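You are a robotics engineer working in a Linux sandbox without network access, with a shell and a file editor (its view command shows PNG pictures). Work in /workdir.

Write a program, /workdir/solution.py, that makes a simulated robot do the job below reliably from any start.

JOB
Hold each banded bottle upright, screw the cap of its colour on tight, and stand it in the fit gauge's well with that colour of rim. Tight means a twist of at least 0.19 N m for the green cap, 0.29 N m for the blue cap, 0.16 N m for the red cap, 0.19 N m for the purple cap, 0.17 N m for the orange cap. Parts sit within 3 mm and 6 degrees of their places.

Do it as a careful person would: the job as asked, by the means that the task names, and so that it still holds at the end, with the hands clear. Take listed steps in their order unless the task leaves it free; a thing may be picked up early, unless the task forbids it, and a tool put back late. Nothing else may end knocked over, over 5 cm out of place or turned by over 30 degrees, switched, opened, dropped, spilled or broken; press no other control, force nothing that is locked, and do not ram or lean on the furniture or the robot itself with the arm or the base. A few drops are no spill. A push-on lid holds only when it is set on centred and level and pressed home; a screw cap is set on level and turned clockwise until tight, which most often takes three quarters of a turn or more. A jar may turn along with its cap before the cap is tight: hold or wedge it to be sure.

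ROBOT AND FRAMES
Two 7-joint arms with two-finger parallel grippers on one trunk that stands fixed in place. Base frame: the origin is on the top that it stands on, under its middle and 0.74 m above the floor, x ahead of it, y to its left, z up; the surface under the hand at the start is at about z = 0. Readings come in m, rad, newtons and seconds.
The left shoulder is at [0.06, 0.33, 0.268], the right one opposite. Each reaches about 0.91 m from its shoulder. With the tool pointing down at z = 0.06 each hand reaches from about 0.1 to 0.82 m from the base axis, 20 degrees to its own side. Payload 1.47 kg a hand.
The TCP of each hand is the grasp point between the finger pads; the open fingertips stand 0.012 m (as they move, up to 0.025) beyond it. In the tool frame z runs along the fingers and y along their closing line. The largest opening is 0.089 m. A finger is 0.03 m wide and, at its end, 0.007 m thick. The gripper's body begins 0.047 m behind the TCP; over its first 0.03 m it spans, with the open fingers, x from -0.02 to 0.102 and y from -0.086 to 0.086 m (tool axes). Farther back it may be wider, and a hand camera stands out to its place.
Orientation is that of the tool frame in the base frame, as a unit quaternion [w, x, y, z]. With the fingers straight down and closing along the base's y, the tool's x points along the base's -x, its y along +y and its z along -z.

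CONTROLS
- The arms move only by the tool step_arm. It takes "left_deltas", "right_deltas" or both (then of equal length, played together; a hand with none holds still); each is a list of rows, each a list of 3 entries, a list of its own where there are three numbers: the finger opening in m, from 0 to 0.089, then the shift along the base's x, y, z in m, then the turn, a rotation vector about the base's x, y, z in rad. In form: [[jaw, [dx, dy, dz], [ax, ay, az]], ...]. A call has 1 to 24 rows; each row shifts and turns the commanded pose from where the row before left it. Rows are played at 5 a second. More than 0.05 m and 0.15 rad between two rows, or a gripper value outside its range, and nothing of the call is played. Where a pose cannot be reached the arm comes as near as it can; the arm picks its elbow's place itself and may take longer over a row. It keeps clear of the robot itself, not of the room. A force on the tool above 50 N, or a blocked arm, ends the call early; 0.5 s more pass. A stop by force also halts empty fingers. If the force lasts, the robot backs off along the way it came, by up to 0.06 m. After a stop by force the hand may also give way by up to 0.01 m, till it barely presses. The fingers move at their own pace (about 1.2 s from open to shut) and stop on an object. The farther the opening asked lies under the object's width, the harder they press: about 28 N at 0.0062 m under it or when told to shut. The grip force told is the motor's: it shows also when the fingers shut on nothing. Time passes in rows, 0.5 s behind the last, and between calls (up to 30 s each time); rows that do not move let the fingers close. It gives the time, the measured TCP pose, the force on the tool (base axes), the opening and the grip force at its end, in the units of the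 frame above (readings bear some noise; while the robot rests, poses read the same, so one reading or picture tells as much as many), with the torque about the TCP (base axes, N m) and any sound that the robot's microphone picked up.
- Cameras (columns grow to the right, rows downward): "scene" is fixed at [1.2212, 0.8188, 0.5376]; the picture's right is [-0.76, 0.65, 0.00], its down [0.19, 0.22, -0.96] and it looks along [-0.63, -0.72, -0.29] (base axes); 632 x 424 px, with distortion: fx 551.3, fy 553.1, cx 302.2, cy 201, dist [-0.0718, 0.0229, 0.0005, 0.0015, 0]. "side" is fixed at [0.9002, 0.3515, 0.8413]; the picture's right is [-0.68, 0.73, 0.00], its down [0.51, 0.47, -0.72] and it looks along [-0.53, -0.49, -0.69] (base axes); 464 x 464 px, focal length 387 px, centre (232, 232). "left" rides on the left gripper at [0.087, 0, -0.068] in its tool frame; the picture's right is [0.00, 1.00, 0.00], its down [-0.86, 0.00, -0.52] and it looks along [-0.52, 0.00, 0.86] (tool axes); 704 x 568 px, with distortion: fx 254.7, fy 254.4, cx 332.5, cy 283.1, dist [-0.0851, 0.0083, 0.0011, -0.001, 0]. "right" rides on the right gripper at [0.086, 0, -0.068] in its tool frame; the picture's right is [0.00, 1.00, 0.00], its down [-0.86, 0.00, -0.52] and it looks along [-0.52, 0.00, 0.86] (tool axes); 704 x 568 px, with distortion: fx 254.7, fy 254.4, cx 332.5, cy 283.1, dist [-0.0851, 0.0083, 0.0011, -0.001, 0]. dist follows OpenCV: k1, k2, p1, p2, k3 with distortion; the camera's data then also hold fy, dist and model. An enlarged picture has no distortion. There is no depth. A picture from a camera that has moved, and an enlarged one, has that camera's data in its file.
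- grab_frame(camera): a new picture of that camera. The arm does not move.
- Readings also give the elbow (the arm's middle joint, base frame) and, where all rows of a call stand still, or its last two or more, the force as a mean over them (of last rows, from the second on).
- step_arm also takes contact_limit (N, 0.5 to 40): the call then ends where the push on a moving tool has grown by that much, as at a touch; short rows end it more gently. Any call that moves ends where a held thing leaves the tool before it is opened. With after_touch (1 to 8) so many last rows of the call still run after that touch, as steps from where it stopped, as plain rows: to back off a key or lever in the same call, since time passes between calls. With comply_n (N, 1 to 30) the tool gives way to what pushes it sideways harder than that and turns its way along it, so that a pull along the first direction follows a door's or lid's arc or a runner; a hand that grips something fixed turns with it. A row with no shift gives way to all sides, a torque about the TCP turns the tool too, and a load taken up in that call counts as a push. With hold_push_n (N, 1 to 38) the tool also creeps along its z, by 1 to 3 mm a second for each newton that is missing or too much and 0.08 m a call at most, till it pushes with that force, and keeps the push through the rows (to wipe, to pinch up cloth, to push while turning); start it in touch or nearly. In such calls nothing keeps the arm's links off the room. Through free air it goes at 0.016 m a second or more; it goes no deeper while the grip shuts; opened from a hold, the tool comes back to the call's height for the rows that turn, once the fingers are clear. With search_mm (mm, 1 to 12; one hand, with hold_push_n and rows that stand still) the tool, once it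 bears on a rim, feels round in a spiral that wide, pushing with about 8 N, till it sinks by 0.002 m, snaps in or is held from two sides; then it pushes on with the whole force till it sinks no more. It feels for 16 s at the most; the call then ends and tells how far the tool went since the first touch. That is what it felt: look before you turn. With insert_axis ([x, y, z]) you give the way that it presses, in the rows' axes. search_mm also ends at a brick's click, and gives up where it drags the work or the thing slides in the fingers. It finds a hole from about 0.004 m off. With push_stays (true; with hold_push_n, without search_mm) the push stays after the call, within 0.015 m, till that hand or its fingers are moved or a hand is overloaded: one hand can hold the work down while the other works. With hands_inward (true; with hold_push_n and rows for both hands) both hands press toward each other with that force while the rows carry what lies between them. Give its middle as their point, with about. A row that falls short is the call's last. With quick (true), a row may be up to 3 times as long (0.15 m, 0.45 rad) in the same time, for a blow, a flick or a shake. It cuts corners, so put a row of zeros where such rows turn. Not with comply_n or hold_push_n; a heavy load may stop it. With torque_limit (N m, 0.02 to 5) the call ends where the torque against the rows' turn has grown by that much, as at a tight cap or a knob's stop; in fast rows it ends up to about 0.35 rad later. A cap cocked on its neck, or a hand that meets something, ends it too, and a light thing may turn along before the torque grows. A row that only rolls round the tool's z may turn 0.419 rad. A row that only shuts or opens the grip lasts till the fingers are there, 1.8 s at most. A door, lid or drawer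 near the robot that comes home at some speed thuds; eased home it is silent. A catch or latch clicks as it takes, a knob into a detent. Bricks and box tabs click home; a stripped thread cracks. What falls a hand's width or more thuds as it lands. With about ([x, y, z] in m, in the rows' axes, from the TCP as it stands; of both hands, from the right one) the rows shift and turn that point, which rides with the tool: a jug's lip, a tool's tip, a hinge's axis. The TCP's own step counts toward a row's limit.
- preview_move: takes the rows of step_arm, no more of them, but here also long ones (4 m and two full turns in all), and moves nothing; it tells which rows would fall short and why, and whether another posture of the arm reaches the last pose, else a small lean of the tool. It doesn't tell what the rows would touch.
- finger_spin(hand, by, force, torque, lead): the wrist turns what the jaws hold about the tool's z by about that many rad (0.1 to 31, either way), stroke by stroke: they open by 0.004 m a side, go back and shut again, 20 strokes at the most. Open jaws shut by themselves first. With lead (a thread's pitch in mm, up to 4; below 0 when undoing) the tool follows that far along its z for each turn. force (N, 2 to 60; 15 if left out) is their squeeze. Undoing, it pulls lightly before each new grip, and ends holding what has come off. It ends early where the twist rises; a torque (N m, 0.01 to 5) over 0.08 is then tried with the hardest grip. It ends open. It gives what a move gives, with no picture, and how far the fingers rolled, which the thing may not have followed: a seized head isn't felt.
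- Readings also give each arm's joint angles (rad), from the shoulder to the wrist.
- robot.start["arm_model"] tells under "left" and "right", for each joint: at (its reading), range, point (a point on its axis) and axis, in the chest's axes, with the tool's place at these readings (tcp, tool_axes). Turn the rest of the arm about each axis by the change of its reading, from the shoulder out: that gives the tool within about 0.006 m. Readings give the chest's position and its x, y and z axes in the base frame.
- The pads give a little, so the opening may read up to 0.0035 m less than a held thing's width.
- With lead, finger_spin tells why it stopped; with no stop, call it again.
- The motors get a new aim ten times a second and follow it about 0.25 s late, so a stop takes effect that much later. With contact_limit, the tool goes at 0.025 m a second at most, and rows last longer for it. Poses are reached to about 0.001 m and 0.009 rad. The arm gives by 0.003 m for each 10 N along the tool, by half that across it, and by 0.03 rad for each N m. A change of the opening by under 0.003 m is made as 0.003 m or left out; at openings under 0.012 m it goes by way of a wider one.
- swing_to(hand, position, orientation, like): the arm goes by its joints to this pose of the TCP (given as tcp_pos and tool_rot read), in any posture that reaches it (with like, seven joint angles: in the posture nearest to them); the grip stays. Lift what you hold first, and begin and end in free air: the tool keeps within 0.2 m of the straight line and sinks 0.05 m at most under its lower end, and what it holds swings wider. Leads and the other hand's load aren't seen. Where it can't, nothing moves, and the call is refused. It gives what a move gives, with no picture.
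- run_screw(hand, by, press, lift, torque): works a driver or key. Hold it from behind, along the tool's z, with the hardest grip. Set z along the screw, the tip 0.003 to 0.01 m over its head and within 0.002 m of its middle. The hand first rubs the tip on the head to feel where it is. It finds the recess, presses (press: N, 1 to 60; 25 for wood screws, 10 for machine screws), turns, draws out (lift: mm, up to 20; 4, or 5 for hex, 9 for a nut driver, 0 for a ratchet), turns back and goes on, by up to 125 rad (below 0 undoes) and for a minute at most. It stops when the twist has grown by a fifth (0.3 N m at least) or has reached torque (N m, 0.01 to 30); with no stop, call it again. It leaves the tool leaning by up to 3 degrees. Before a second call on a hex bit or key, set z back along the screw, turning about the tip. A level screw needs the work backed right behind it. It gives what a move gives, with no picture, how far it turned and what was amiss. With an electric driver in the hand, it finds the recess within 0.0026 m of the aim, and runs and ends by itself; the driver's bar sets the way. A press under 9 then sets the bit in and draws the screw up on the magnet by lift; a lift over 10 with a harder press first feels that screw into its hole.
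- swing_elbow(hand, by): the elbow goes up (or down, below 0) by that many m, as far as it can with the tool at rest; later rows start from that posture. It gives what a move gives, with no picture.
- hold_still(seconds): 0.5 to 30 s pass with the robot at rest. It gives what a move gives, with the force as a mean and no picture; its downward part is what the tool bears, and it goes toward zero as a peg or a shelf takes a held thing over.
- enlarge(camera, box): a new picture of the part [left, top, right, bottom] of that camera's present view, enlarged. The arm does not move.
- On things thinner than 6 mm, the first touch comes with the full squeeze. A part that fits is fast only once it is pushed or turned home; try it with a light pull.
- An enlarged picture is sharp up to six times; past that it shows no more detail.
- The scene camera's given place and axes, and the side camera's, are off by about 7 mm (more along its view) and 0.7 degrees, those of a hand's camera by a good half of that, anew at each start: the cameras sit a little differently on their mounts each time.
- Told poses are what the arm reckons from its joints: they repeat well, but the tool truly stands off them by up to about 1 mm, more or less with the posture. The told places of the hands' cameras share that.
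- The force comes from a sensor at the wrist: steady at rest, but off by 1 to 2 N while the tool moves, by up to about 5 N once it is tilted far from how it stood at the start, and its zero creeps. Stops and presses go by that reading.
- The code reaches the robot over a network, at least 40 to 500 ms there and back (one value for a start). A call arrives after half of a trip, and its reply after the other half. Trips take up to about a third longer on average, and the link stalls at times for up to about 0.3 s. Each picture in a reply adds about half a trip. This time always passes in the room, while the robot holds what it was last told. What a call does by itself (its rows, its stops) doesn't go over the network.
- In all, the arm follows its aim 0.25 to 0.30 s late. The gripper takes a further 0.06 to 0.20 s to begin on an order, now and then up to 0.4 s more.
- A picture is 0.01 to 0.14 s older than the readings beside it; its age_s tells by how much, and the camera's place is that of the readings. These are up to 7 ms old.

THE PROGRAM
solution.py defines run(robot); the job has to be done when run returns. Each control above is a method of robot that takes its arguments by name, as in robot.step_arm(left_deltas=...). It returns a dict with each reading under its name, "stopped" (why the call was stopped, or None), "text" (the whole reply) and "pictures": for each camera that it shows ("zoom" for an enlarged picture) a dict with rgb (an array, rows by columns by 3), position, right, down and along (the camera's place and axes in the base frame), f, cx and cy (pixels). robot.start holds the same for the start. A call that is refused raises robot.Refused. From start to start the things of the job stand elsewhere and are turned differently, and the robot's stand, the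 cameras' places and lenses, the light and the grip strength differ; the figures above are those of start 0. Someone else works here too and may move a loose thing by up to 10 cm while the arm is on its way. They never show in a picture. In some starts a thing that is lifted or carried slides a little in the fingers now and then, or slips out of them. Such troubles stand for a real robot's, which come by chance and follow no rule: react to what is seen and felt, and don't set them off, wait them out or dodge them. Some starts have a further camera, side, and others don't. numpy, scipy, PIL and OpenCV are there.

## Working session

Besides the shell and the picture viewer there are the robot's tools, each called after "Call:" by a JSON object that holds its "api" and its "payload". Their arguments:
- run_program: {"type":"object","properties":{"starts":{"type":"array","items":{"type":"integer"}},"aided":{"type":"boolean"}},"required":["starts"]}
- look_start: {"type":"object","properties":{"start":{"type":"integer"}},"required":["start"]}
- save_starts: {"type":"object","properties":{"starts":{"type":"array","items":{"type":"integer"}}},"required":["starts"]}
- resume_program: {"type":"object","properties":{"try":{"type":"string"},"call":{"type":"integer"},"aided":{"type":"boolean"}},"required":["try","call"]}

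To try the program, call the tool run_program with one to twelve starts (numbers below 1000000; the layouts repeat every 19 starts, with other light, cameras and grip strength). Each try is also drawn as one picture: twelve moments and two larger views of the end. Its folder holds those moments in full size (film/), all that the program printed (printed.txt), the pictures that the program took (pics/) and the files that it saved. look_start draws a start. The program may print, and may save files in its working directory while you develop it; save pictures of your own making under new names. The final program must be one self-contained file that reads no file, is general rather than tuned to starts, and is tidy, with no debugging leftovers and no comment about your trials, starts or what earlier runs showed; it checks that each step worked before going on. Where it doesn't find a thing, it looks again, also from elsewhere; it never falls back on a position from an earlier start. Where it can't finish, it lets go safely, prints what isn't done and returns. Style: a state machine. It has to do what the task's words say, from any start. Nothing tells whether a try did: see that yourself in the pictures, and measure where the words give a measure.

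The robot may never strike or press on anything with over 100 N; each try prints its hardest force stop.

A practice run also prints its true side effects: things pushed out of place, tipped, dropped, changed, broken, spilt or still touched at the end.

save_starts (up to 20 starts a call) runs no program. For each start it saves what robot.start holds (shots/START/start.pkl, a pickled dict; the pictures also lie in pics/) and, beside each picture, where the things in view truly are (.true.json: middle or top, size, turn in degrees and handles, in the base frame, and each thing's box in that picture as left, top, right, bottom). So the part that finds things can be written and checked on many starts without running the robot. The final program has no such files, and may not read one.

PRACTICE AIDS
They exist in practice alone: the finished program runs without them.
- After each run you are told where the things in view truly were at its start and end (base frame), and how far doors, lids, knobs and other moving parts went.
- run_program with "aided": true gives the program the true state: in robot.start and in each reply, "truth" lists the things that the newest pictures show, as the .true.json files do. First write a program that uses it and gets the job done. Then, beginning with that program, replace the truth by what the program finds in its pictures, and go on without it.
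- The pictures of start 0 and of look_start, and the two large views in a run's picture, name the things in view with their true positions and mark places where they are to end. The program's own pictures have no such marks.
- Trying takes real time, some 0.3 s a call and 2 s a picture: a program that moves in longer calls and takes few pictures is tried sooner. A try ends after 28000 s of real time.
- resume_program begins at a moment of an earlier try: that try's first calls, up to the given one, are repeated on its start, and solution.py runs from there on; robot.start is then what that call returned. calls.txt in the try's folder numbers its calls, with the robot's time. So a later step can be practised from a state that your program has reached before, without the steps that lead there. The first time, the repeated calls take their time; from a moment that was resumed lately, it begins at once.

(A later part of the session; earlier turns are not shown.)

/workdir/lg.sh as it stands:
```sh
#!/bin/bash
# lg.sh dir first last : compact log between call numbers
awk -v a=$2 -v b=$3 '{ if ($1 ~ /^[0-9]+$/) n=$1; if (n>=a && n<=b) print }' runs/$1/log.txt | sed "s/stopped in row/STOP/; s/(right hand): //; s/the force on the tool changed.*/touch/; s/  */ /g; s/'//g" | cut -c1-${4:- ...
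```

Call:
{"api": "run_program", "payload": {"starts": [2004,2017,3030,4141,5252,6363,7474,8585,9696,10707,11818,12929], "aided": false}}

```text
start 2004: the program ran to its end; ended at 1071 s after 561 calls; force stops 0; side effects: none; picture: runs/019_start2004/film.png
truly, at the start (base frame, m): fit gauge middle [0.272, -0.12, 0.027], turned 57.0 degrees; green banded bottle middle [0.479, -0.172, 0.065], turned 135.0 degrees; blue banded bottle middle [0.379, -0.347, 0.069], turned 100.0 degrees; red banded bottle middle [0.612, -0.196, 0.075], turned -54.0 degrees; purple banded bottle middle [0.43, -0.239, 0.083], turned 65.0 degrees; orange banded bottle middle [0.575, -0.326, 0.085], turned 99.0 degrees; green cap middle [0.113, 0.106, 0.013], turned 50.0 degrees; blue cap middle [0.106, 0.206, 0.013], turned 50.0 degrees; red cap middle [0.213, 0.115, 0.013], turned 50.0 degrees; purple cap middle [0.16, 0.161, 0.013], turned 50.0 degrees; orange cap middle [0.06, 0.151, 0.013], turned 50.0 degrees; bottle tray middle [0.506, -0.265, 0.006], turned 135.0 degrees; cap tray middle [0.136, 0.133, 0.006], turned 140.0 degrees
truly, at the end (base frame, m): fit gauge middle [0.272, -0.12, 0.027], turned 57.0 degrees; green banded bottle middle [0.257, -0.215, 0.075], turned 25.0 degrees; blue banded bottle middle [0.304, -0.14, 0.083], turned -123.0 degrees; red banded bottle middle [0.353, -0.067, 0.089], turned 114.0 degrees; purple banded bottle middle [0.218, -0.136, 0.093], turned 65.0 degrees; orange banded bottle middle [0.266, -0.063, 0.095], turned 8.0 degrees; green cap middle [0.257, -0.215, 0.13], turned -84.0 degrees; blue cap middle [0.304, -0.14, 0.146], turned 94.0 degrees; red cap middle [0.353, -0.067, 0.158], turned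 -115.0 degrees; purple cap middle [0.218, -0.136, 0.166], turned 34.0 degrees; orange cap middle [0.266, -0.063, 0.17], turned -33.0 degrees; cap tray middle [0.136, 0.133, 0.006], turned 140.0 degrees; bottle tray middle [0.506, -0.265, 0.006], turned 135.0 degrees
   at call 82
FIND_CAP (blue): swing_to was refused: it found no way there; nothing moved
green: tightened to 0.30 N m and standing in its well
blue: tightened to 0.44 N m and standing in its well
red: tightened to 0.25 N m and standing in its well
purple: tightened to 0.29 N m and standing in its well
orange: tightened to 0.27 N m and standing in its well

start 2017: the program ran to its end; ended at 1123 s after 551 calls; force stops 0; side effects: none; picture: runs/019_start2017/film.png
truly, at the start (base frame, m): fit gauge middle [0.363, -0.114, 0.027], turned 87.0 degrees; green banded bottle middle [0.545, -0.245, 0.065], turned 136.0 degrees; blue banded bottle middle [0.465, -0.433, 0.069], turned 131.0 degrees; red banded bottle middle [0.573, -0.387, 0.079], turned 167.0 degrees; purple banded bottle middle [0.494, -0.311, 0.083], turned 126.0 degrees; orange banded bottle middle [0.536, -0.479, 0.081], turned -165.0 degrees; green cap middle [0.128, 0.07, 0.013], turned 38.0 degrees; blue cap middle [0.141, 0.169, 0.013], turned 38.0 degrees; red cap middle [0.227, 0.059, 0.013], turned 38.0 degrees; purple cap middle [0.184, 0.114, 0.013], turned 38.0 degrees; orange cap middle [0.085, 0.125, 0.013], turned 38.0 degrees
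truly, at the end (base frame, m): fit gauge middle [0.363, -0.114, 0.027], turned 87.0 degrees; green banded bottle middle [0.394, -0.204, 0.075], turned -134.0 degrees; blue banded bottle middle [0.399, -0.117, 0.083], turned -43.0 degrees; red banded bottle middle [0.406, -0.03, 0.089], turned 51.0 degrees; purple banded bottle middle [0.324, -0.155, 0.093], turned 163.0 degrees; orange banded bottle middle [0.33, -0.068, 0.095], turned 158.0 degrees; green cap middle [0.394, -0.204, 0.13], turned 112.0 degrees; blue cap middle [0.399, -0.117, 0.146], turned -162.0 degrees; red cap middle [0.406, -0.03, 0.158], turned -77.0 degrees; purple cap middle [0.324, -0.155, 0.166], turned 57.0 degrees; orange cap middle [0.33, -0.068, 0.17], turned -35.0 degrees; cap tray middle [0.156, 0.092, 0.006], turned 128.0 degrees; bottle tray middle [0.574, -0.338, 0.006], turned 136.0 degrees
green: tightened to 0.29 N m and standing in its well
blue: tightened to 0.41 N m and standing in its well
red: tightened to 0.27 N m and standing in its well
purple: tightened to 0.29 N m and standing in its well
orange: tightened to 0.27 N m and standing in its well

start 3030: the program ran to its end; ended at 1054 s after 567 calls; force stops 0; side effects: none; picture: runs/019_start3030/film.png
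truly, at the start (base frame, m): fit gauge middle [0.272, -0.12, 0.027], turned 57.0 degrees; green banded bottle middle [0.479, -0.172, 0.065], turned 135.0 degrees; blue banded bottle middle [0.379, -0.347, 0.069], turned 100.0 degrees; red banded bottle middle [0.612, -0.196, 0.075], turned -54.0 degrees; purple banded bottle middle [0.43, -0.239, 0.083], turned 65.0 degrees; orange banded bottle middle [0.575, -0.326, 0.085], turned 99.0 degrees; green cap middle [0.113, 0.106, 0.013], turned 50.0 degrees; blue cap middle [0.106, 0.206, 0.013], turned 50.0 degrees; red cap middle [0.213, 0.115, 0.013], turned 50.0 degrees; purple cap middle [0.16, 0.161, 0.013], turned 50.0 degrees; orange cap middle [0.06, 0.151, 0.013], turned 50.0 degrees; bottle tray middle [0.506, -0.265, 0.006], turned 135.0 degrees; cap tray middle [0.136, 0.133, 0.006], turned 140.0 degrees
truly, at the end (base frame, m): fit gauge middle [0.272, -0.12, 0.027], turned 57.0 degrees; green banded bottle middle [0.256, -0.214, 0.075], turned 26.0 degrees; blue banded bottle middle [0.304, -0.14, 0.083], turned -126.0 degrees; red banded bottle middle [0.353, -0.067, 0.089], turned 115.0 degrees; purple banded bottle middle [0.218, -0.136, 0.093], turned 63.0 degrees; orange banded bottle middle [0.266, -0.063, 0.095], turned 7.0 degrees; green cap middle [0.256, -0.214, 0.13], turned -84.0 degrees; blue cap middle [0.304, -0.14, 0.146], turned 93.0 degrees; red cap middle [0.353, -0.067, 0.158], turned -102.0 degrees; purple cap middle [0.218, -0.136, 0.166], turned 91.0 degrees; orange cap middle [0.266, -0.063, 0.17], turned -33.0 degrees; cap tray middle [0.136, 0.133, 0.006], turned 140.0 degrees; bottle tray middle [0.506, -0.265, 0.006], turned 135.0 degrees
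   at call 183
TAKE_CAP (purple): the jaws did not find the cap (gap 0.0000)
green: tightened to 0.30 N m and standing in its well
blue: tightened to 0.42 N m and standing in its well
red: tightened to 0.27 N m and standing in its well
purple: tightened to 0.29 N m and standing in its well
orange: tightened to 0.26 N m and standing in its well

start 4141: the program ran to its end; ended at 1030 s after 516 calls; force stops 0; side effects: none; picture: runs/019_start4141/film.png
truly, at the start (base frame, m): fit gauge middle [0.333, -0.12, 0.027], turned 61.0 degrees; green banded bottle middle [0.514, -0.207, 0.065], turned 135.0 degrees; blue banded bottle middle [0.447, -0.407, 0.069], turned -34.0 degrees; red banded bottle middle [0.625, -0.317, 0.079], turned -87.0 degrees; purple banded bottle middle [0.484, -0.327, 0.083], turned 111.0 degrees; orange banded bottle middle [0.573, -0.414, 0.085], turned -125.0 degrees; green cap middle [0.111, 0.078, 0.013], turned 47.0 degrees; blue cap middle [0.109, 0.178, 0.013], turned 47.0 degrees; red cap middle [0.211, 0.083, 0.013], turned 47.0 degrees; purple cap middle [0.16, 0.131, 0.013], turned 47.0 degrees; orange cap middle [0.06, 0.125, 0.013], turned 47.0 degrees; bottle tray middle [0.541, -0.301, 0.006], turned 135.0 degrees
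truly, at the end (base frame, m): fit gauge middle [0.333, -0.12, 0.027], turned 61.0 degrees; green banded bottle middle [0.325, -0.214, 0.075], turned -166.0 degrees; blue banded bottle middle [0.368, -0.139, 0.083], turned 73.0 degrees; red banded bottle middle [0.409, -0.061, 0.089], turned 89.0 degrees; purple banded bottle middle [0.278, -0.14, 0.093], turned 126.0 degrees; orange banded bottle middle [0.322, -0.064, 0.095], turned 158.0 degrees; green cap middle [0.325, -0.214, 0.13], turned 16.0 degrees; blue cap middle [0.368, -0.139, 0.146], turned 85.0 degrees; red cap middle [0.409, -0.061, 0.158], turned -123.0 degrees; purple cap middle [0.278, -0.14, 0.166], turned 39.0 degrees; orange cap middle [0.322, -0.064, 0.17], turned -60.0 degrees; cap tray middle [0.136, 0.104, 0.006], turned 137.0 degrees; bottle tray middle [0.541, -0.301, 0.006], turned 135.0 degrees
green: tightened to 0.29 N m and standing in its well
blue: tightened to 0.42 N m and standing in its well
red: tightened to 0.26 N m and standing in its well
purple: tightened to 0.28 N m and standing in its well
orange: tightened to 0.26 N m and standing in its well

start 5252: the program ran to its end; ended at 1157 s after 514 calls; force stops 0; side effects: none; picture: runs/019_start5252/film.png
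truly, at the start (base frame, m): fit gauge middle [0.391, -0.178, 0.027], turned 73.0 degrees; green banded bottle middle [0.585, -0.278, 0.065], turned 135.0 degrees; blue banded bottle middle [0.65, -0.315, 0.073], turned -132.0 degrees; red banded bottle middle [0.494, -0.449, 0.075], turned 35.0 degrees; purple banded bottle middle [0.568, -0.533, 0.079], turned 95.0 degrees; orange banded bottle middle [0.566, -0.364, 0.085], turned 118.0 degrees; green cap middle [0.201, 0.044, 0.013], turned 35.0 degrees; blue cap middle [0.22, 0.142, 0.013], turned 35.0 degrees; red cap middle [0.3, 0.027, 0.013], turned 35.0 degrees; purple cap middle [0.26, 0.085, 0.013], turned 35.0 degrees; orange cap middle [0.161, 0.101, 0.013], turned 35.0 degrees; bottle tray middle [0.612, -0.371, 0.006], turned 135.0 degrees; cap tray middle [0.23, 0.064, 0.006], turned 125.0 degrees
truly, at the end (base frame, m): fit gauge middle [0.391, -0.178, 0.027], turned 73.0 degrees; green banded bottle middle [0.403, -0.274, 0.075], turned -93.0 degrees; blue banded bottle middle [0.427, -0.189, 0.083], turned -4.0 degrees; red banded bottle middle [0.452, -0.106, 0.089], turned -80.0 degrees; purple banded bottle middle [0.343, -0.209, 0.093], turned 146.0 degrees; orange banded bottle middle [0.367, -0.125, 0.095], turned 40.0 degrees; green cap middle [0.403, -0.274, 0.13], turned 140.0 degrees; blue cap middle [0.427, -0.189, 0.146], turned 165.0 degrees; red cap middle [0.452, -0.106, 0.158], turned -173.0 degrees; purple cap middle [0.343, -0.209, 0.166], turned 40.0 degrees; orange cap middle [0.367, -0.125, 0.17], turned -56.0 degrees; cap tray middle [0.23, 0.064, 0.006], turned 125.0 degrees; bottle tray middle [0.612, -0.371, 0.006], turned 135.0 degrees
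green: tightened to 0.29 N m and standing in its well
blue: tightened to 0.42 N m and standing in its well
red: tightened to 0.26 N m and standing in its well
purple: tightened to 0.30 N m and standing in its well
orange: tightened to 0.26 N m and standing in its well

start 6363: the program ran to its end; ended at 1059 s after 541 calls; force stops 0; side effects: none; picture: runs/019_start6363/film.png
truly, at the start (base frame, m): fit gauge middle [0.321, -0.22, 0.027], turned 122.0 degrees; green banded bottle middle [0.585, -0.278, 0.065], turned 135.0 degrees; blue banded bottle middle [0.781, -0.362, 0.069], turned -121.0 degrees; red banded bottle middle [0.549, -0.502, 0.075], turned -40.0 degrees; purple banded bottle middle [0.573, -0.378, 0.083], turned -65.0 degrees; orange banded bottle middle [0.658, -0.345, 0.085], turned 133.0 degrees; green cap middle [0.147, 0.052, 0.013], turned 58.0 degrees; blue cap middle [0.125, 0.15, 0.013], turned 58.0 degrees; red cap middle [0.244, 0.077, 0.013], turned 58.0 degrees; purple cap middle [0.185, 0.113, 0.013], turned 58.0 degrees; orange cap middle [0.087, 0.089, 0.013], turned 58.0 degrees; bottle tray middle [0.612, -0.371, 0.006], turned 135.0 degrees; cap tray middle [0.166, 0.083, 0.006], turned 148.0 degrees
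truly, at the end (base frame, m): fit gauge middle [0.321, -0.22, 0.027], turned 122.0 degrees; green banded bottle middle [0.4, -0.275, 0.075], turned -97.0 degrees; blue banded bottle middle [0.354, -0.202, 0.083], turned 112.0 degrees; red banded bottle middle [0.307, -0.126, 0.089], turned -107.0 degrees; purple banded bottle middle [0.312, -0.279, 0.093], turned 19.0 degrees; orange banded bottle middle [0.265, -0.205, 0.095], turned 121.0 degrees; green cap middle [0.4, -0.275, 0.13], turned 109.0 degrees; blue cap middle [0.354, -0.202, 0.146], turned -91.0 degrees; red cap middle [0.307, -0.126, 0.158], turned -28.0 degrees; purple cap middle [0.312, -0.279, 0.166], turned 103.0 degrees; orange cap middle [0.265, -0.205, 0.17], turned 56.0 degrees; cap tray middle [0.166, 0.083, 0.006], turned 148.0 degrees; bottle tray middle [0.612, -0.371, 0.006], turned 135.0 degrees
green: tightened to 0.30 N m and standing in its well
blue: tightened to 0.45 N m and standing in its well
red: tightened to 0.25 N m and standing in its well
purple: tightened to 0.29 N m and standing in its well
orange: tightened to 0.28 N m and standing in its well

start 7474: the program ran to its end; ended at 671 s after 330 calls; force stops 0; side effects: none; picture: runs/019_start7474/film.png
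truly, at the start (base frame, m): fit gauge middle [0.301, -0.109, 0.027], turned 11.0 degrees; green banded bottle middle [0.521, -0.192, 0.065], turned 134.0 degrees; blue banded bottle middle [0.516, -0.466, 0.069], turned 43.0 degrees; red banded bottle middle [0.491, -0.279, 0.079], turned 129.0 degrees; purple banded bottle middle [0.39, -0.342, 0.079], turned -18.0 degrees; orange banded bottle middle [0.594, -0.379, 0.085], turned 139.0 degrees; green cap middle [0.105, 0.097, 0.013], turned 57.0 degrees; blue cap middle [0.084, 0.195, 0.013], turned 57.0 degrees; red cap middle [0.202, 0.12, 0.013], turned 57.0 degrees; purple cap middle [0.143, 0.157, 0.013], turned 57.0 degrees; orange cap middle [0.046, 0.134, 0.013], turned 57.0 degrees; bottle tray middle [0.546, -0.286, 0.006], turned 134.0 degrees; cap tray middle [0.124, 0.127, 0.006], turned 147.0 degrees
truly, at the end (base frame, m): fit gauge middle [0.301, -0.109, 0.027], turned 11.0 degrees; green banded bottle middle [0.521, -0.192, 0.065], turned 134.0 degrees; blue banded bottle middle [0.516, -0.466, 0.069], turned 43.0 degrees; red banded bottle middle [0.491, -0.279, 0.079], turned 129.0 degrees; purple banded bottle middle [0.39, -0.342, 0.079], turned -18.0 degrees; orange banded bottle middle [0.594, -0.379, 0.085], turned 139.0 degrees; green cap middle [0.105, 0.097, 0.013], turned 57.0 degrees; blue cap middle [0.084, 0.195, 0.013], turned 57.0 degrees; red cap middle [0.202, 0.12, 0.013], turned 57.0 degrees; purple cap middle [0.143, 0.157, 0.013], turned 57.0 degrees; orange cap middle [0.046, 0.134, 0.013], turned 57.0 degrees; cap tray middle [0.124, 0.127, 0.006], turned 147.0 degrees
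there is no clear way to [0.204 0.065 0.33 ]
   at call 92
SURVEY (all): the gauge, a cap or a bottle is nowhere to be seen
a lookout is left out: there is no clear way to [ 0.364 -0.026  0.33 ]
a lookout is left out: there is no clear way to [0.204 0.065 0.33 ]
   at call 116
SURVEY (all): the gauge, a cap or a bottle is nowhere to be seen
a lookout is left out: there is no clear way to [ 0.364 -0.026  0.33 ]
a lookout is left out: there is no clear way to [0.204 0.065 0.33 ]
   at call 140
SURVEY (all): the gauge, a cap or a bottle is nowhere to be seen
a lookout is left out: there is no clear way to [ 0.364 -0.026  0.33 ]
   at call 161
SURVEY (all): there is no clear way to [0.114 0.116 0.15 ]
a lookout is left out: there is no clear way to [ 0.364 -0.026  0.33 ]
a lookout is left out: there is no clear way to [0.204 0.065 0.33 ]
   at call 185
SURVEY (all): the gauge, a cap or a bottle is nowhere to be seen
a lookout is left out: there is no clear way to [ 0.364 -0.026  0.33 ]
a lookout is left out: there is no clear way to [0.204 0.065 0.33 ]
   at call 209
SURVEY (all): the gauge, a cap or a bottle is nowhere to be seen
a lookout is left out: there is no clear way to [ 0.364 -0.026  0.33 ]
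a lookout is left out: there is no clear way to [0.204 0.065 0.33 ]
   at call 233
SURVEY (all): the gauge, a cap or a bottle is nowhere to be seen
a lookout is left out: there is no clear way to [ 0.364 -0.026  0.33 ]
a lookout is left out: there is no clear way to [0.204 0.065 0.33 ]
   at call 257
SURVEY (all): the gauge, a cap or a bottle is nowhere to be seen
a lookout is left out: there is no clear way to [ 0.364 -0.026  0.33 ]
   at call 278
SURVEY (all): there is no clear way to [0.114 0.116 0.15 ]
a lookout is left out: there is no clear way to [ 0.364 -0.026  0.33 ]
a lookout is left out: there is no clear way to [0.204 0.065 0.33 ]
   at call 302
SURVEY (all): the gauge, a cap or a bottle is nowhere to be seen
a lookout is left out: there is no clear way to [ 0.364 -0.026  0.33 ]
a lookout is left out: there is no clear way to [0.204 0.065 0.33 ]
   at call 326
SURVEY (all): the gauge, a cap or a bottle is nowhere to be seen
NOT DONE: the green bottle is neither capped tight nor in its well
NOT DONE: the blue bottle is neither capped tight nor in its well
NOT DONE: the red bottle is neither capped tight nor in its well
NOT DONE: the purple bottle is neither capped tight nor in its well
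NOT DONE: the orange bottle is neither capped tight nor in its well

start 8585: the program ran to its end; ended at 1042 s after 524 calls; force stops 0; side effects: none; picture: runs/019_start8585/film.png
truly, at the start (base frame, m): fit gauge middle [0.414, -0.177, 0.027], turned -131.0 degrees; green banded bottle middle [0.585, -0.278, 0.065], turned 135.0 degrees; blue banded bottle middle [0.674, -0.431, 0.073], turned -127.0 degrees; red banded bottle middle [0.601, -0.369, 0.079], turned -128.0 degrees; purple banded bottle middle [0.519, -0.455, 0.079], turned -38.0 degrees; orange banded bottle middle [0.767, -0.352, 0.081], turned -104.0 degrees; green cap middle [0.156, 0.047, 0.013], turned 41.0 degrees; blue cap middle [0.165, 0.147, 0.013], turned 41.0 degrees; red cap middle [0.256, 0.041, 0.013], turned 41.0 degrees; purple cap middle [0.211, 0.094, 0.013], turned 41.0 degrees; orange cap middle [0.11, 0.1, 0.013], turned 41.0 degrees; bottle tray middle [0.612, -0.371, 0.006], turned 135.0 degrees
truly, at the end (base frame, m): fit gauge middle [0.414, -0.177, 0.027], turned -131.0 degrees; green banded bottle middle [0.442, -0.086, 0.075], turned -27.0 degrees; blue banded bottle middle [0.387, -0.151, 0.083], turned -129.0 degrees; red banded bottle middle [0.329, -0.217, 0.089], turned -112.0 degrees; purple banded bottle middle [0.474, -0.168, 0.093], turned 141.0 degrees; orange banded bottle middle [0.414, -0.233, 0.095], turned -22.0 degrees; green cap middle [0.442, -0.086, 0.13], turned -136.0 degrees; blue cap middle [0.387, -0.151, 0.146], turned 33.0 degrees; red cap middle [0.329, -0.217, 0.158], turned 59.0 degrees; purple cap middle [0.474, -0.168, 0.166], turned -173.0 degrees; orange cap middle [0.414, -0.233, 0.17],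 turned 99.0 degrees; cap tray middle [0.183, 0.071, 0.006], turned 131.0 degrees; bottle tray middle [0.611, -0.371, 0.006], turned 135.0 degrees
green: tightened to 0.28 N m and standing in its well
blue: tightened to 0.40 N m and standing in its well
red: tightened to 0.28 N m and standing in its well
purple: tightened to 0.31 N m and standing in its well
orange: tightened to 0.26 N m and standing in its well

start 9696: the program ran to its end; ended at 1069 s after 532 calls; force stops 0; side effects: none; picture: runs/019_start9696/film.png
truly, at the start (base frame, m): fit gauge middle [0.369, -0.105, 0.027], turned 39.0 degrees; green banded bottle middle [0.585, -0.278, 0.065], turned 135.0 degrees; blue banded bottle middle [0.687, -0.402, 0.073], turned 36.0 degrees; red banded bottle middle [0.726, -0.313, 0.075], turned 45.0 degrees; purple banded bottle middle [0.575, -0.404, 0.083], turned -149.0 degrees; orange banded bottle middle [0.478, -0.437, 0.081], turned 26.0 degrees; green cap middle [0.167, 0.064, 0.013], turned 38.0 degrees; blue cap middle [0.182, 0.163, 0.013], turned 38.0 degrees; red cap middle [0.267, 0.052, 0.013], turned 38.0 degrees; purple cap middle [0.224, 0.108, 0.013], turned 38.0 degrees; orange cap middle [0.125, 0.119, 0.013], turned 38.0 degrees; cap tray middle [0.196, 0.086, 0.006], turned 128.0 degrees; bottle tray middle [0.612, -0.371, 0.006], turned 135.0 degrees
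truly, at the end (base frame, m): fit gauge middle [0.369, -0.105, 0.027], turned 39.0 degrees; green banded bottle middle [0.324, -0.191, 0.075], turned 179.0 degrees; blue banded bottle middle [0.393, -0.133, 0.083], turned 169.0 degrees; red banded bottle middle [0.46, -0.081, 0.089], turned -138.0 degrees; purple banded bottle middle [0.312, -0.104, 0.093], turned -154.0 degrees; orange banded bottle middle [0.38, -0.046, 0.095], turned -62.0 degrees; green cap middle [0.324, -0.191, 0.13], turned 81.0 degrees; blue cap middle [0.393, -0.133, 0.146], turned 147.0 degrees; red cap middle [0.46, -0.081, 0.158], turned -142.0 degrees; purple cap middle [0.312, -0.104, 0.166], turned 10.0 degrees; orange cap middle [0.38, -0.046, 0.17], turned -77.0 degrees; cap tray middle [0.196, 0.086, 0.006], turned 128.0 degrees
green: tightened to 0.30 N m and standing in its well
blue: tightened to 0.42 N m and standing in its well
red: tightened to 0.28 N m and standing in its well
purple: tightened to 0.28 N m and standing in its well
orange: tightened to 0.26 N m and standing in its well

start 10707: the program ran to its end; ended at 1170 s after 581 calls; force stops 0; side effects: none; picture: runs/019_start10707/film.png
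truly, at the start (base frame, m): fit gauge middle [0.566, -0.293, 0.027], turned 51.0 degrees; green banded bottle middle [0.726, -0.419, 0.065], turned 135.0 degrees; blue banded bottle middle [0.797, -0.585, 0.073], turned 44.0 degrees; red banded bottle middle [0.894, -0.479, 0.075], turned 43.0 degrees; purple banded bottle middle [0.64, -0.604, 0.079], turned 148.0 degrees; orange banded bottle middle [0.747, -0.512, 0.085], turned 75.0 degrees; green cap middle [0.285, -0.084, 0.013], turned 54.0 degrees; blue cap middle [0.271, 0.016, 0.013], turned 54.0 degrees; red cap middle [0.384, -0.067, 0.013], turned 54.0 degrees; purple cap middle [0.328, -0.026, 0.013], turned 54.0 degrees; orange cap middle [0.229, -0.042, 0.013], turned 54.0 degrees; cap tray middle [0.306, -0.055, 0.006], turned 144.0 degrees
truly, at the end (base frame, m): fit gauge middle [0.566, -0.293, 0.027], turned 51.0 degrees; green banded bottle middle [0.542, -0.384, 0.075], turned -141.0 degrees; blue banded bottle middle [0.597, -0.318, 0.083], turned -170.0 degrees; red banded bottle middle [0.648, -0.249, 0.089], turned -99.0 degrees; purple banded bottle middle [0.509, -0.304, 0.093], turned 168.0 degrees; orange banded bottle middle [0.563, -0.236, 0.095], turned -11.0 degrees; green cap middle [0.542, -0.384, 0.13], turned 133.0 degrees; blue cap middle [0.597, -0.318, 0.146], turned 133.0 degrees; red cap middle [0.648, -0.249, 0.158], turned 170.0 degrees; purple cap middle [0.509, -0.304, 0.166], turned 115.0 degrees; orange cap middle [0.563, -0.236, 0.17], turned -40.0 degrees; cap tray middle [0.306, -0.055, 0.006], turned 144.0 degrees; bottle tray middle [0.753, -0.513, 0.006], turned 135.0 degrees
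green: tightened to 0.32 N m and standing in its well
blue: tightened to 0.46 N m and standing in its well
red: tightened to 0.27 N m and standing in its well
purple: tightened to 0.29 N m and standing in its well
orange: tightened to 0.28 N m and standing in its well

start 11818: the program ran to its end; ended at 1022 s after 526 calls; force stops 0; side effects: none; picture: runs/019_start11818/film.png
truly, at the start (base frame, m): fit gauge middle [0.416, -0.116, 0.027], turned -41.0 degrees; green banded bottle middle [0.585, -0.278, 0.065], turned 135.0 degrees; blue banded bottle middle [0.654, -0.235, 0.069], turned -125.0 degrees; red banded bottle middle [0.559, -0.357, 0.079], turned -41.0 degrees; purple banded bottle middle [0.517, -0.477, 0.079], turned 174.0 degrees; orange banded bottle middle [0.698, -0.432, 0.085], turned -32.0 degrees; green cap middle [0.174, 0.062, 0.013], turned 35.0 degrees; blue cap middle [0.193, 0.161, 0.013], turned 35.0 degrees; red cap middle [0.273, 0.046, 0.013], turned 35.0 degrees; purple cap middle [0.233, 0.103, 0.013], turned 35.0 degrees; orange cap middle [0.134, 0.119, 0.013], turned 35.0 degrees; bottle tray middle [0.612, -0.371, 0.006], turned 135.0 degrees; cap tray middle [0.204, 0.083, 0.006], turned 125.0 degrees
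truly, at the end (base frame, m): fit gauge middle [0.416, -0.116, 0.027], turned -41.0 degrees; green banded bottle middle [0.324, -0.086, 0.075], turned 104.0 degrees; blue banded bottle middle [0.392, -0.145, 0.083], turned -56.0 degrees; red banded bottle middle [0.456, -0.202, 0.089], turned 60.0 degrees; purple banded bottle middle [0.409, -0.059, 0.093], turned 98.0 degrees; orange banded bottle middle [0.473, -0.117, 0.095], turned 147.0 degrees; green cap middle [0.324, -0.086, 0.13], turned -24.0 degrees; blue cap middle [0.392, -0.145, 0.146], turned 124.0 degrees; red cap middle [0.456, -0.202, 0.158], turned 127.0 degrees; purple cap middle [0.409, -0.059, 0.166], turned -72.0 degrees; orange cap middle [0.473, -0.117, 0.17], turned -170.0 degrees; cap tray middle [0.204, 0.083, 0.006], turned 125.0 degrees; bottle tray middle [0.612, -0.371, 0.006], turned 135.0 degrees
green: tightened to 0.29 N m and standing in its well
blue: tightened to 0.42 N m and standing in its well
red: tightened to 0.24 N m and standing in its well
purple: tightened to 0.32 N m and standing in its well
orange: tightened to 0.28 N m and standing in its well

start 12929: the program ran to its end; ended at 1005 s after 540 calls; force stops 0; side effects: none; picture: runs/019_start12929/film.png
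truly, at the start (base frame, m): fit gauge middle [0.272, -0.12, 0.027], turned 57.0 degrees; green banded bottle middle [0.479, -0.172, 0.065], turned 135.0 degrees; blue banded bottle middle [0.379, -0.347, 0.069], turned 100.0 degrees; red banded bottle middle [0.612, -0.196, 0.075], turned -54.0 degrees; purple banded bottle middle [0.43, -0.239, 0.083], turned 65.0 degrees; orange banded bottle middle [0.575, -0.326, 0.085], turned 99.0 degrees; green cap middle [0.113, 0.106, 0.013], turned 50.0 degrees; blue cap middle [0.106, 0.206, 0.013], turned 50.0 degrees; red cap middle [0.213, 0.115, 0.013], turned 50.0 degrees; purple cap middle [0.16, 0.161, 0.013], turned 50.0 degrees; orange cap middle [0.06, 0.151, 0.013], turned 50.0 degrees; bottle tray middle [0.506, -0.265, 0.006], turned 135.0 degrees
truly, at the end (base frame, m): fit gauge middle [0.272, -0.12, 0.027], turned 57.0 degrees; green banded bottle middle [0.255, -0.214, 0.075], turned 25.0 degrees; blue banded bottle middle [0.302, -0.14, 0.083], turned -121.0 degrees; red banded bottle middle [0.351, -0.066, 0.089], turned 113.0 degrees; purple banded bottle middle [0.217, -0.136, 0.093], turned 62.0 degrees; orange banded bottle middle [0.265, -0.062, 0.095], turned 6.0 degrees; green cap middle [0.255, -0.214, 0.13], turned -85.0 degrees; blue cap middle [0.302, -0.14, 0.146], turned 95.0 degrees; red cap middle [0.351, -0.066, 0.158], turned -117.0 degrees; purple cap middle [0.217, -0.136, 0.166], turned 36.0 degrees; orange cap middle [0.265, -0.062, 0.17], turned -32.0 degrees; cap tray middle [0.136, 0.133, 0.006], turned 140.0 degrees; bottle tray middle [0.506, -0.265, 0.006], turned 135.0 degrees
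   at call 78
FIND_CAP (blue): swing_to was refused: it found no way there; nothing moved
green: tightened to 0.30 N m and standing in its well
blue: tightened to 0.43 N m and standing in its well
red: tightened to 0.26 N m and standing in its well
purple: tightened to 0.29 N m and standing in its well
orange: tightened to 0.26 N m and standing in its well
```

```bash
cd /workdir && head -12 runs/019_start7474/printed.txt; ./lg.sh 019_start7474 0 48 130; ls runs/019_start7474/pics/*_right.png | sed 's/.*\///; s/_.*//' | sort -n | head -20 | tr '\n' ' '
```

```text
a lookout is left out: there is no clear way to [ 0.364 -0.026  0.33 ]
a lookout is left out: there is no clear way to [0.204 0.065 0.33 ]
   at call 20
SURVEY (all): the gauge, a cap or a bottle is nowhere to be seen
a lookout is left out: there is no clear way to [ 0.364 -0.026  0.33 ]
a lookout is left out: there is no clear way to [0.204 0.065 0.33 ]
   at call 44
SURVEY (all): the gauge, a cap or a bottle is nowhere to be seen
a lookout is left out: there is no clear way to [ 0.364 -0.026  0.33 ]
a lookout is left out: there is no clear way to [0.204 0.065 0.33 ]
   at call 68
SURVEY (all): the gauge, a cap or a bottle is nowhere to be seen
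== survey None
 1 [2] step_ r [ 0.4268 -0.442 0.2942] [-0.2 -0.1 0. ] Tz 0.0 gap 0.054 j7 2.56 
 2 [4] swing r [ 0.4548 -0.4522 0.3232] [-0.2 0.2 -0.3] Tz 0.0 gap 0.054 j7 2.09 
 3 [6] swing r [ 0.5084 -0.29 0.3193] [-0.1 0.1 0.1] Tz 0.0 gap 0.054 j7 1.62 
 4 [7] step_ r [ 0.5078 -0.292 0.3211] [-0.1 -0.1 -0.1] Tz 0.01 gap 0.054 j7 1.59 {contact_limit: 8} 
 5 pic right
 6 [10] swing r [ 0.4794 -0.4015 0.2828] [ 0. 0.4 -0.2] Tz -0.03 gap 0.054 j7 0.52 
 7 [12] swing r [ 0.4573 -0.4812 0.2816] [0.2 0. 0.1] Tz 0.0 gap 0.054 j7 -0.54 
 8 [14] swing r [ 0.428 -0.5881 0.3197] [ 0. -0.3 0.2] Tz 0.03 gap 0.054 j7 -1.59 
 9 [15] step_ r [ 0.4294 -0.588 0.3197] [0.1 0. 0.3] Tz -0.01 gap 0.054 j7 -1.61 {contact_limit: 8} 
 10 pic right
 11 [17] swing r [ 0.5072 -0.379 0.3225] [ 0. -0.2 0.1] Tz 0.03 gap 0.054 j7 -0.81 
 12 [19] swing r [ 0.4948 -0.2133 0.3301] [-0.2 0.2 0.1] Tz 0.0 gap 0.054 j7 -0.00 
 13 [20] step_ r [ 0.4948 -0.2134 0.33 ] [-0.3 0.1 0. ] Tz 0.0 gap 0.054 j7 -0.00 {contact_limit: 8} 
 14 pic right
 15 [26] swing r [ 0.5768 -0.5191 0.3297] [-0.1 -0.1 -0.1] Tz 0.02 gap 0.054 j7 -0.00 
 16 [27] step_ r [ 0.5766 -0.5172 0.3306] [-0.1 0. 0.3] Tz 0.0 gap 0.054 j7 0.01 {contact_limit: 8} 
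 17 pic right
 18 [38] swing r [ 0.2599 -0.6767 0.3298] [ 0.1 -0.1 0. ] Tz 0.0 gap 0.054 j7 0.02 
 19 [38] step_ r [ 0.2597 -0.6761 0.3296] [-0.1 -0.3 -0.2] Tz 0.01 gap 0.054 j7 0.01 {contact_limit: 8} 
 20 pic right
!! TROUBLE the gauge, a cap or a bottle is nowhere to be seen
 21 pic scene
 22 pic right
 23 pic left
!! None
!! None
 stand None None [0. 0. 0. 0. 0. 0.] {} {} {}
== recover None
 24 [51] step_ r [ 0.2598 -0.6761 0.3296] [-0.4 -0.1 -0.3] Tz 0.02 gap 0.054 j7 0.01 
== survey None
 25 [52] step_ r [ 0.2598 -0.6761 0.3296] [ 0. -0.3 -0.2] Tz 0.01 gap 0.054 j7 0.01 
 26 [55] swing r [ 0.4254 -0.5376 0.3176] [-0.4 0. 0. ] Tz 0.03 gap 0.054 j7 0.80 
 27 [56] swing r [ 0.508 -0.2893 0.3203] [-0.3 0.2 0.1] Tz 0.01 gap 0.054 j7 1.61 
 28 [57] step_ r [ 0.5078 -0.2921 0.3194] [-0.1 0. 0.2] Tz 0.0 gap 0.054 j7 1.61 {contact_limit: 8} 
 29 pic right
 30 [60] swing r [ 0.4789 -0.4012 0.2806] [-0.3 0. 0. ] Tz 0.02 gap 0.054 j7 0.53 
 31 [62] swing r [ 0.4571 -0.4813 0.2811] [0. 0. 0.1] Tz 0.01 gap 0.054 j7 -0.54 
 32 [64] swing r [ 0.4286 -0.5887 0.3204] [ 0. -0.2 0.1] Tz 0.03 gap 0.054 j7 -1.60 
 33 [65] step_ r [ 0.4288 -0.5882 0.3201] [-0.2 -0.2 0.1] Tz 0.03 gap 0.054 j7 -1.60 {contact_limit: 8} 
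 34 pic right
 35 [67] swing r [ 0.5067 -0.3807 0.3223] [ 0.1 -0.3 0.4] Tz 0.04 gap 0.054 j7 -0.80 
 36 [69] swing r [ 0.4949 -0.2131 0.3301] [ 0. -0.4 0.2] Tz 0.04 gap 0.054 j7 -0.00 
 37 [70] step_ r [ 0.4949 -0.2134 0.3296] [ 0.2 -0.3 0.2] Tz 0.03 gap 0.054 j7 -0.01 {contact_limit: 8} 
 38 pic right
 39 [76] swing r [ 0.5771 -0.5187 0.3302] [ 0. -0.2 0.3] Tz 0.01 gap 0.054 j7 0.01 
 40 [77] step_ r [ 0.5762 -0.5178 0.3304] [ 0.1 -0.1 0.2] Tz 0.01 gap 0.054 j7 0.01 {contact_limit: 8} 
 41 pic right
 42 [88] swing r [ 0.2596 -0.6763 0.3301] [ 0.1 -0.1 0. ] Tz -0.01 gap 0.054 j7 0.01 
 43 [89] step_ r [ 0.2597 -0.6761 0.3301] [-0.1 -0.3 0.2] Tz 0.01 gap 0.054 j7 0.01 {contact_limit: 8} 
 44 pic right
!! TROUBLE the gauge, a cap or a bottle is nowhere to be seen
 45 pic scene
 46 pic right
 47 pic left
!! None
!! None
 stand None None [0. 0. 0. 0. 0. 0.] {} {} {}
== recover None
 48 [102] step_ r [ 0.2598 -0.6761 0.3301] [-0.2 0. 0.1] Tz 0.01 gap 0.054 j7 0.01 
== survey None
000 006 012 017 021 025 027 035 042 046 050 054 056 064 070 075 079 083 085 093 
```

Call:
{"api": "save_starts", "payload": {"starts": [7474,200,201,202,203,204,205,206,207,208,209,210,211,212,213,214,215,216,217,218]}}

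```text
shots/7474: start.pkl, pics/000_scene.true.json, pics/000_right.true.json, pics/000_left.true.json, pics/000_side.true.json
shots/200: start.pkl, pics/000_scene.true.json, pics/000_right.true.json, pics/000_left.true.json, pics/000_side.true.json
shots/201: start.pkl, pics/000_scene.true.json, pics/000_right.true.json, pics/000_left.true.json, pics/000_side.true.json
shots/202: start.pkl, pics/000_scene.true.json, pics/000_right.true.json, pics/000_left.true.json, pics/000_side.true.json
shots/203: start.pkl, pics/000_scene.true.json, pics/000_right.true.json, pics/000_left.true.json, pics/000_side.true.json
shots/204: start.pkl, pics/000_scene.true.json, pics/000_right.true.json, pics/000_left.true.json, pics/000_side.true.json
shots/205: start.pkl, pics/000_scene.true.json, pics/000_right.true.json, pics/000_left.true.json, pics/000_side.true.json
shots/206: start.pkl, pics/000_scene.true.json, pics/000_right.true.json, pics/000_left.true.json, pics/000_side.true.json
shots/207: start.pkl, pics/000_scene.true.json, pics/000_right.true.json, pics/000_left.true.json, pics/000_side.true.json
shots/208: start.pkl, pics/000_scene.true.json, pics/000_right.true.json, pics/000_left.true.json, pics/000_side.true.json
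shots/209: start.pkl, pics/000_scene.true.json, pics/000_right.true.json, pics/000_left.true.json, pics/000_side.true.json
shots/210: start.pkl, pics/000_scene.true.json, pics/000_right.true.json, pics/000_left.true.json, pics/000_side.true.json
shots/211: start.pkl, pics/000_scene.true.json, pics/000_right.true.json, pics/000_left.true.json, pics/000_side.true.json
shots/212: start.pkl, pics/000_scene.true.json, pics/000_right.true.json, pics/000_left.true.json, pics/000_side.true.json
shots/213: start.pkl, pics/000_scene.true.json, pics/000_right.true.json, pics/000_left.true.json, pics/000_side.true.json
shots/214: start.pkl, pics/000_scene.true.json, pics/000_right.true.json, pics/000_left.true.json, pics/000_side.true.json
shots/215: start.pkl, pics/000_scene.true.json, pics/000_right.true.json, pics/000_left.true.json, pics/000_side.true.json
shots/216: start.pkl, pics/000_scene.true.json, pics/000_right.true.json, pics/000_left.true.json, pics/000_side.true.json
shots/217: start.pkl, pics/000_scene.true.json, pics/000_right.true.json, pics/000_left.true.json, pics/000_side.true.json
shots/218: start.pkl, pics/000_scene.true.json, pics/000_right.true.json, pics/000_left.true.json, pics/000_side.true.json
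```

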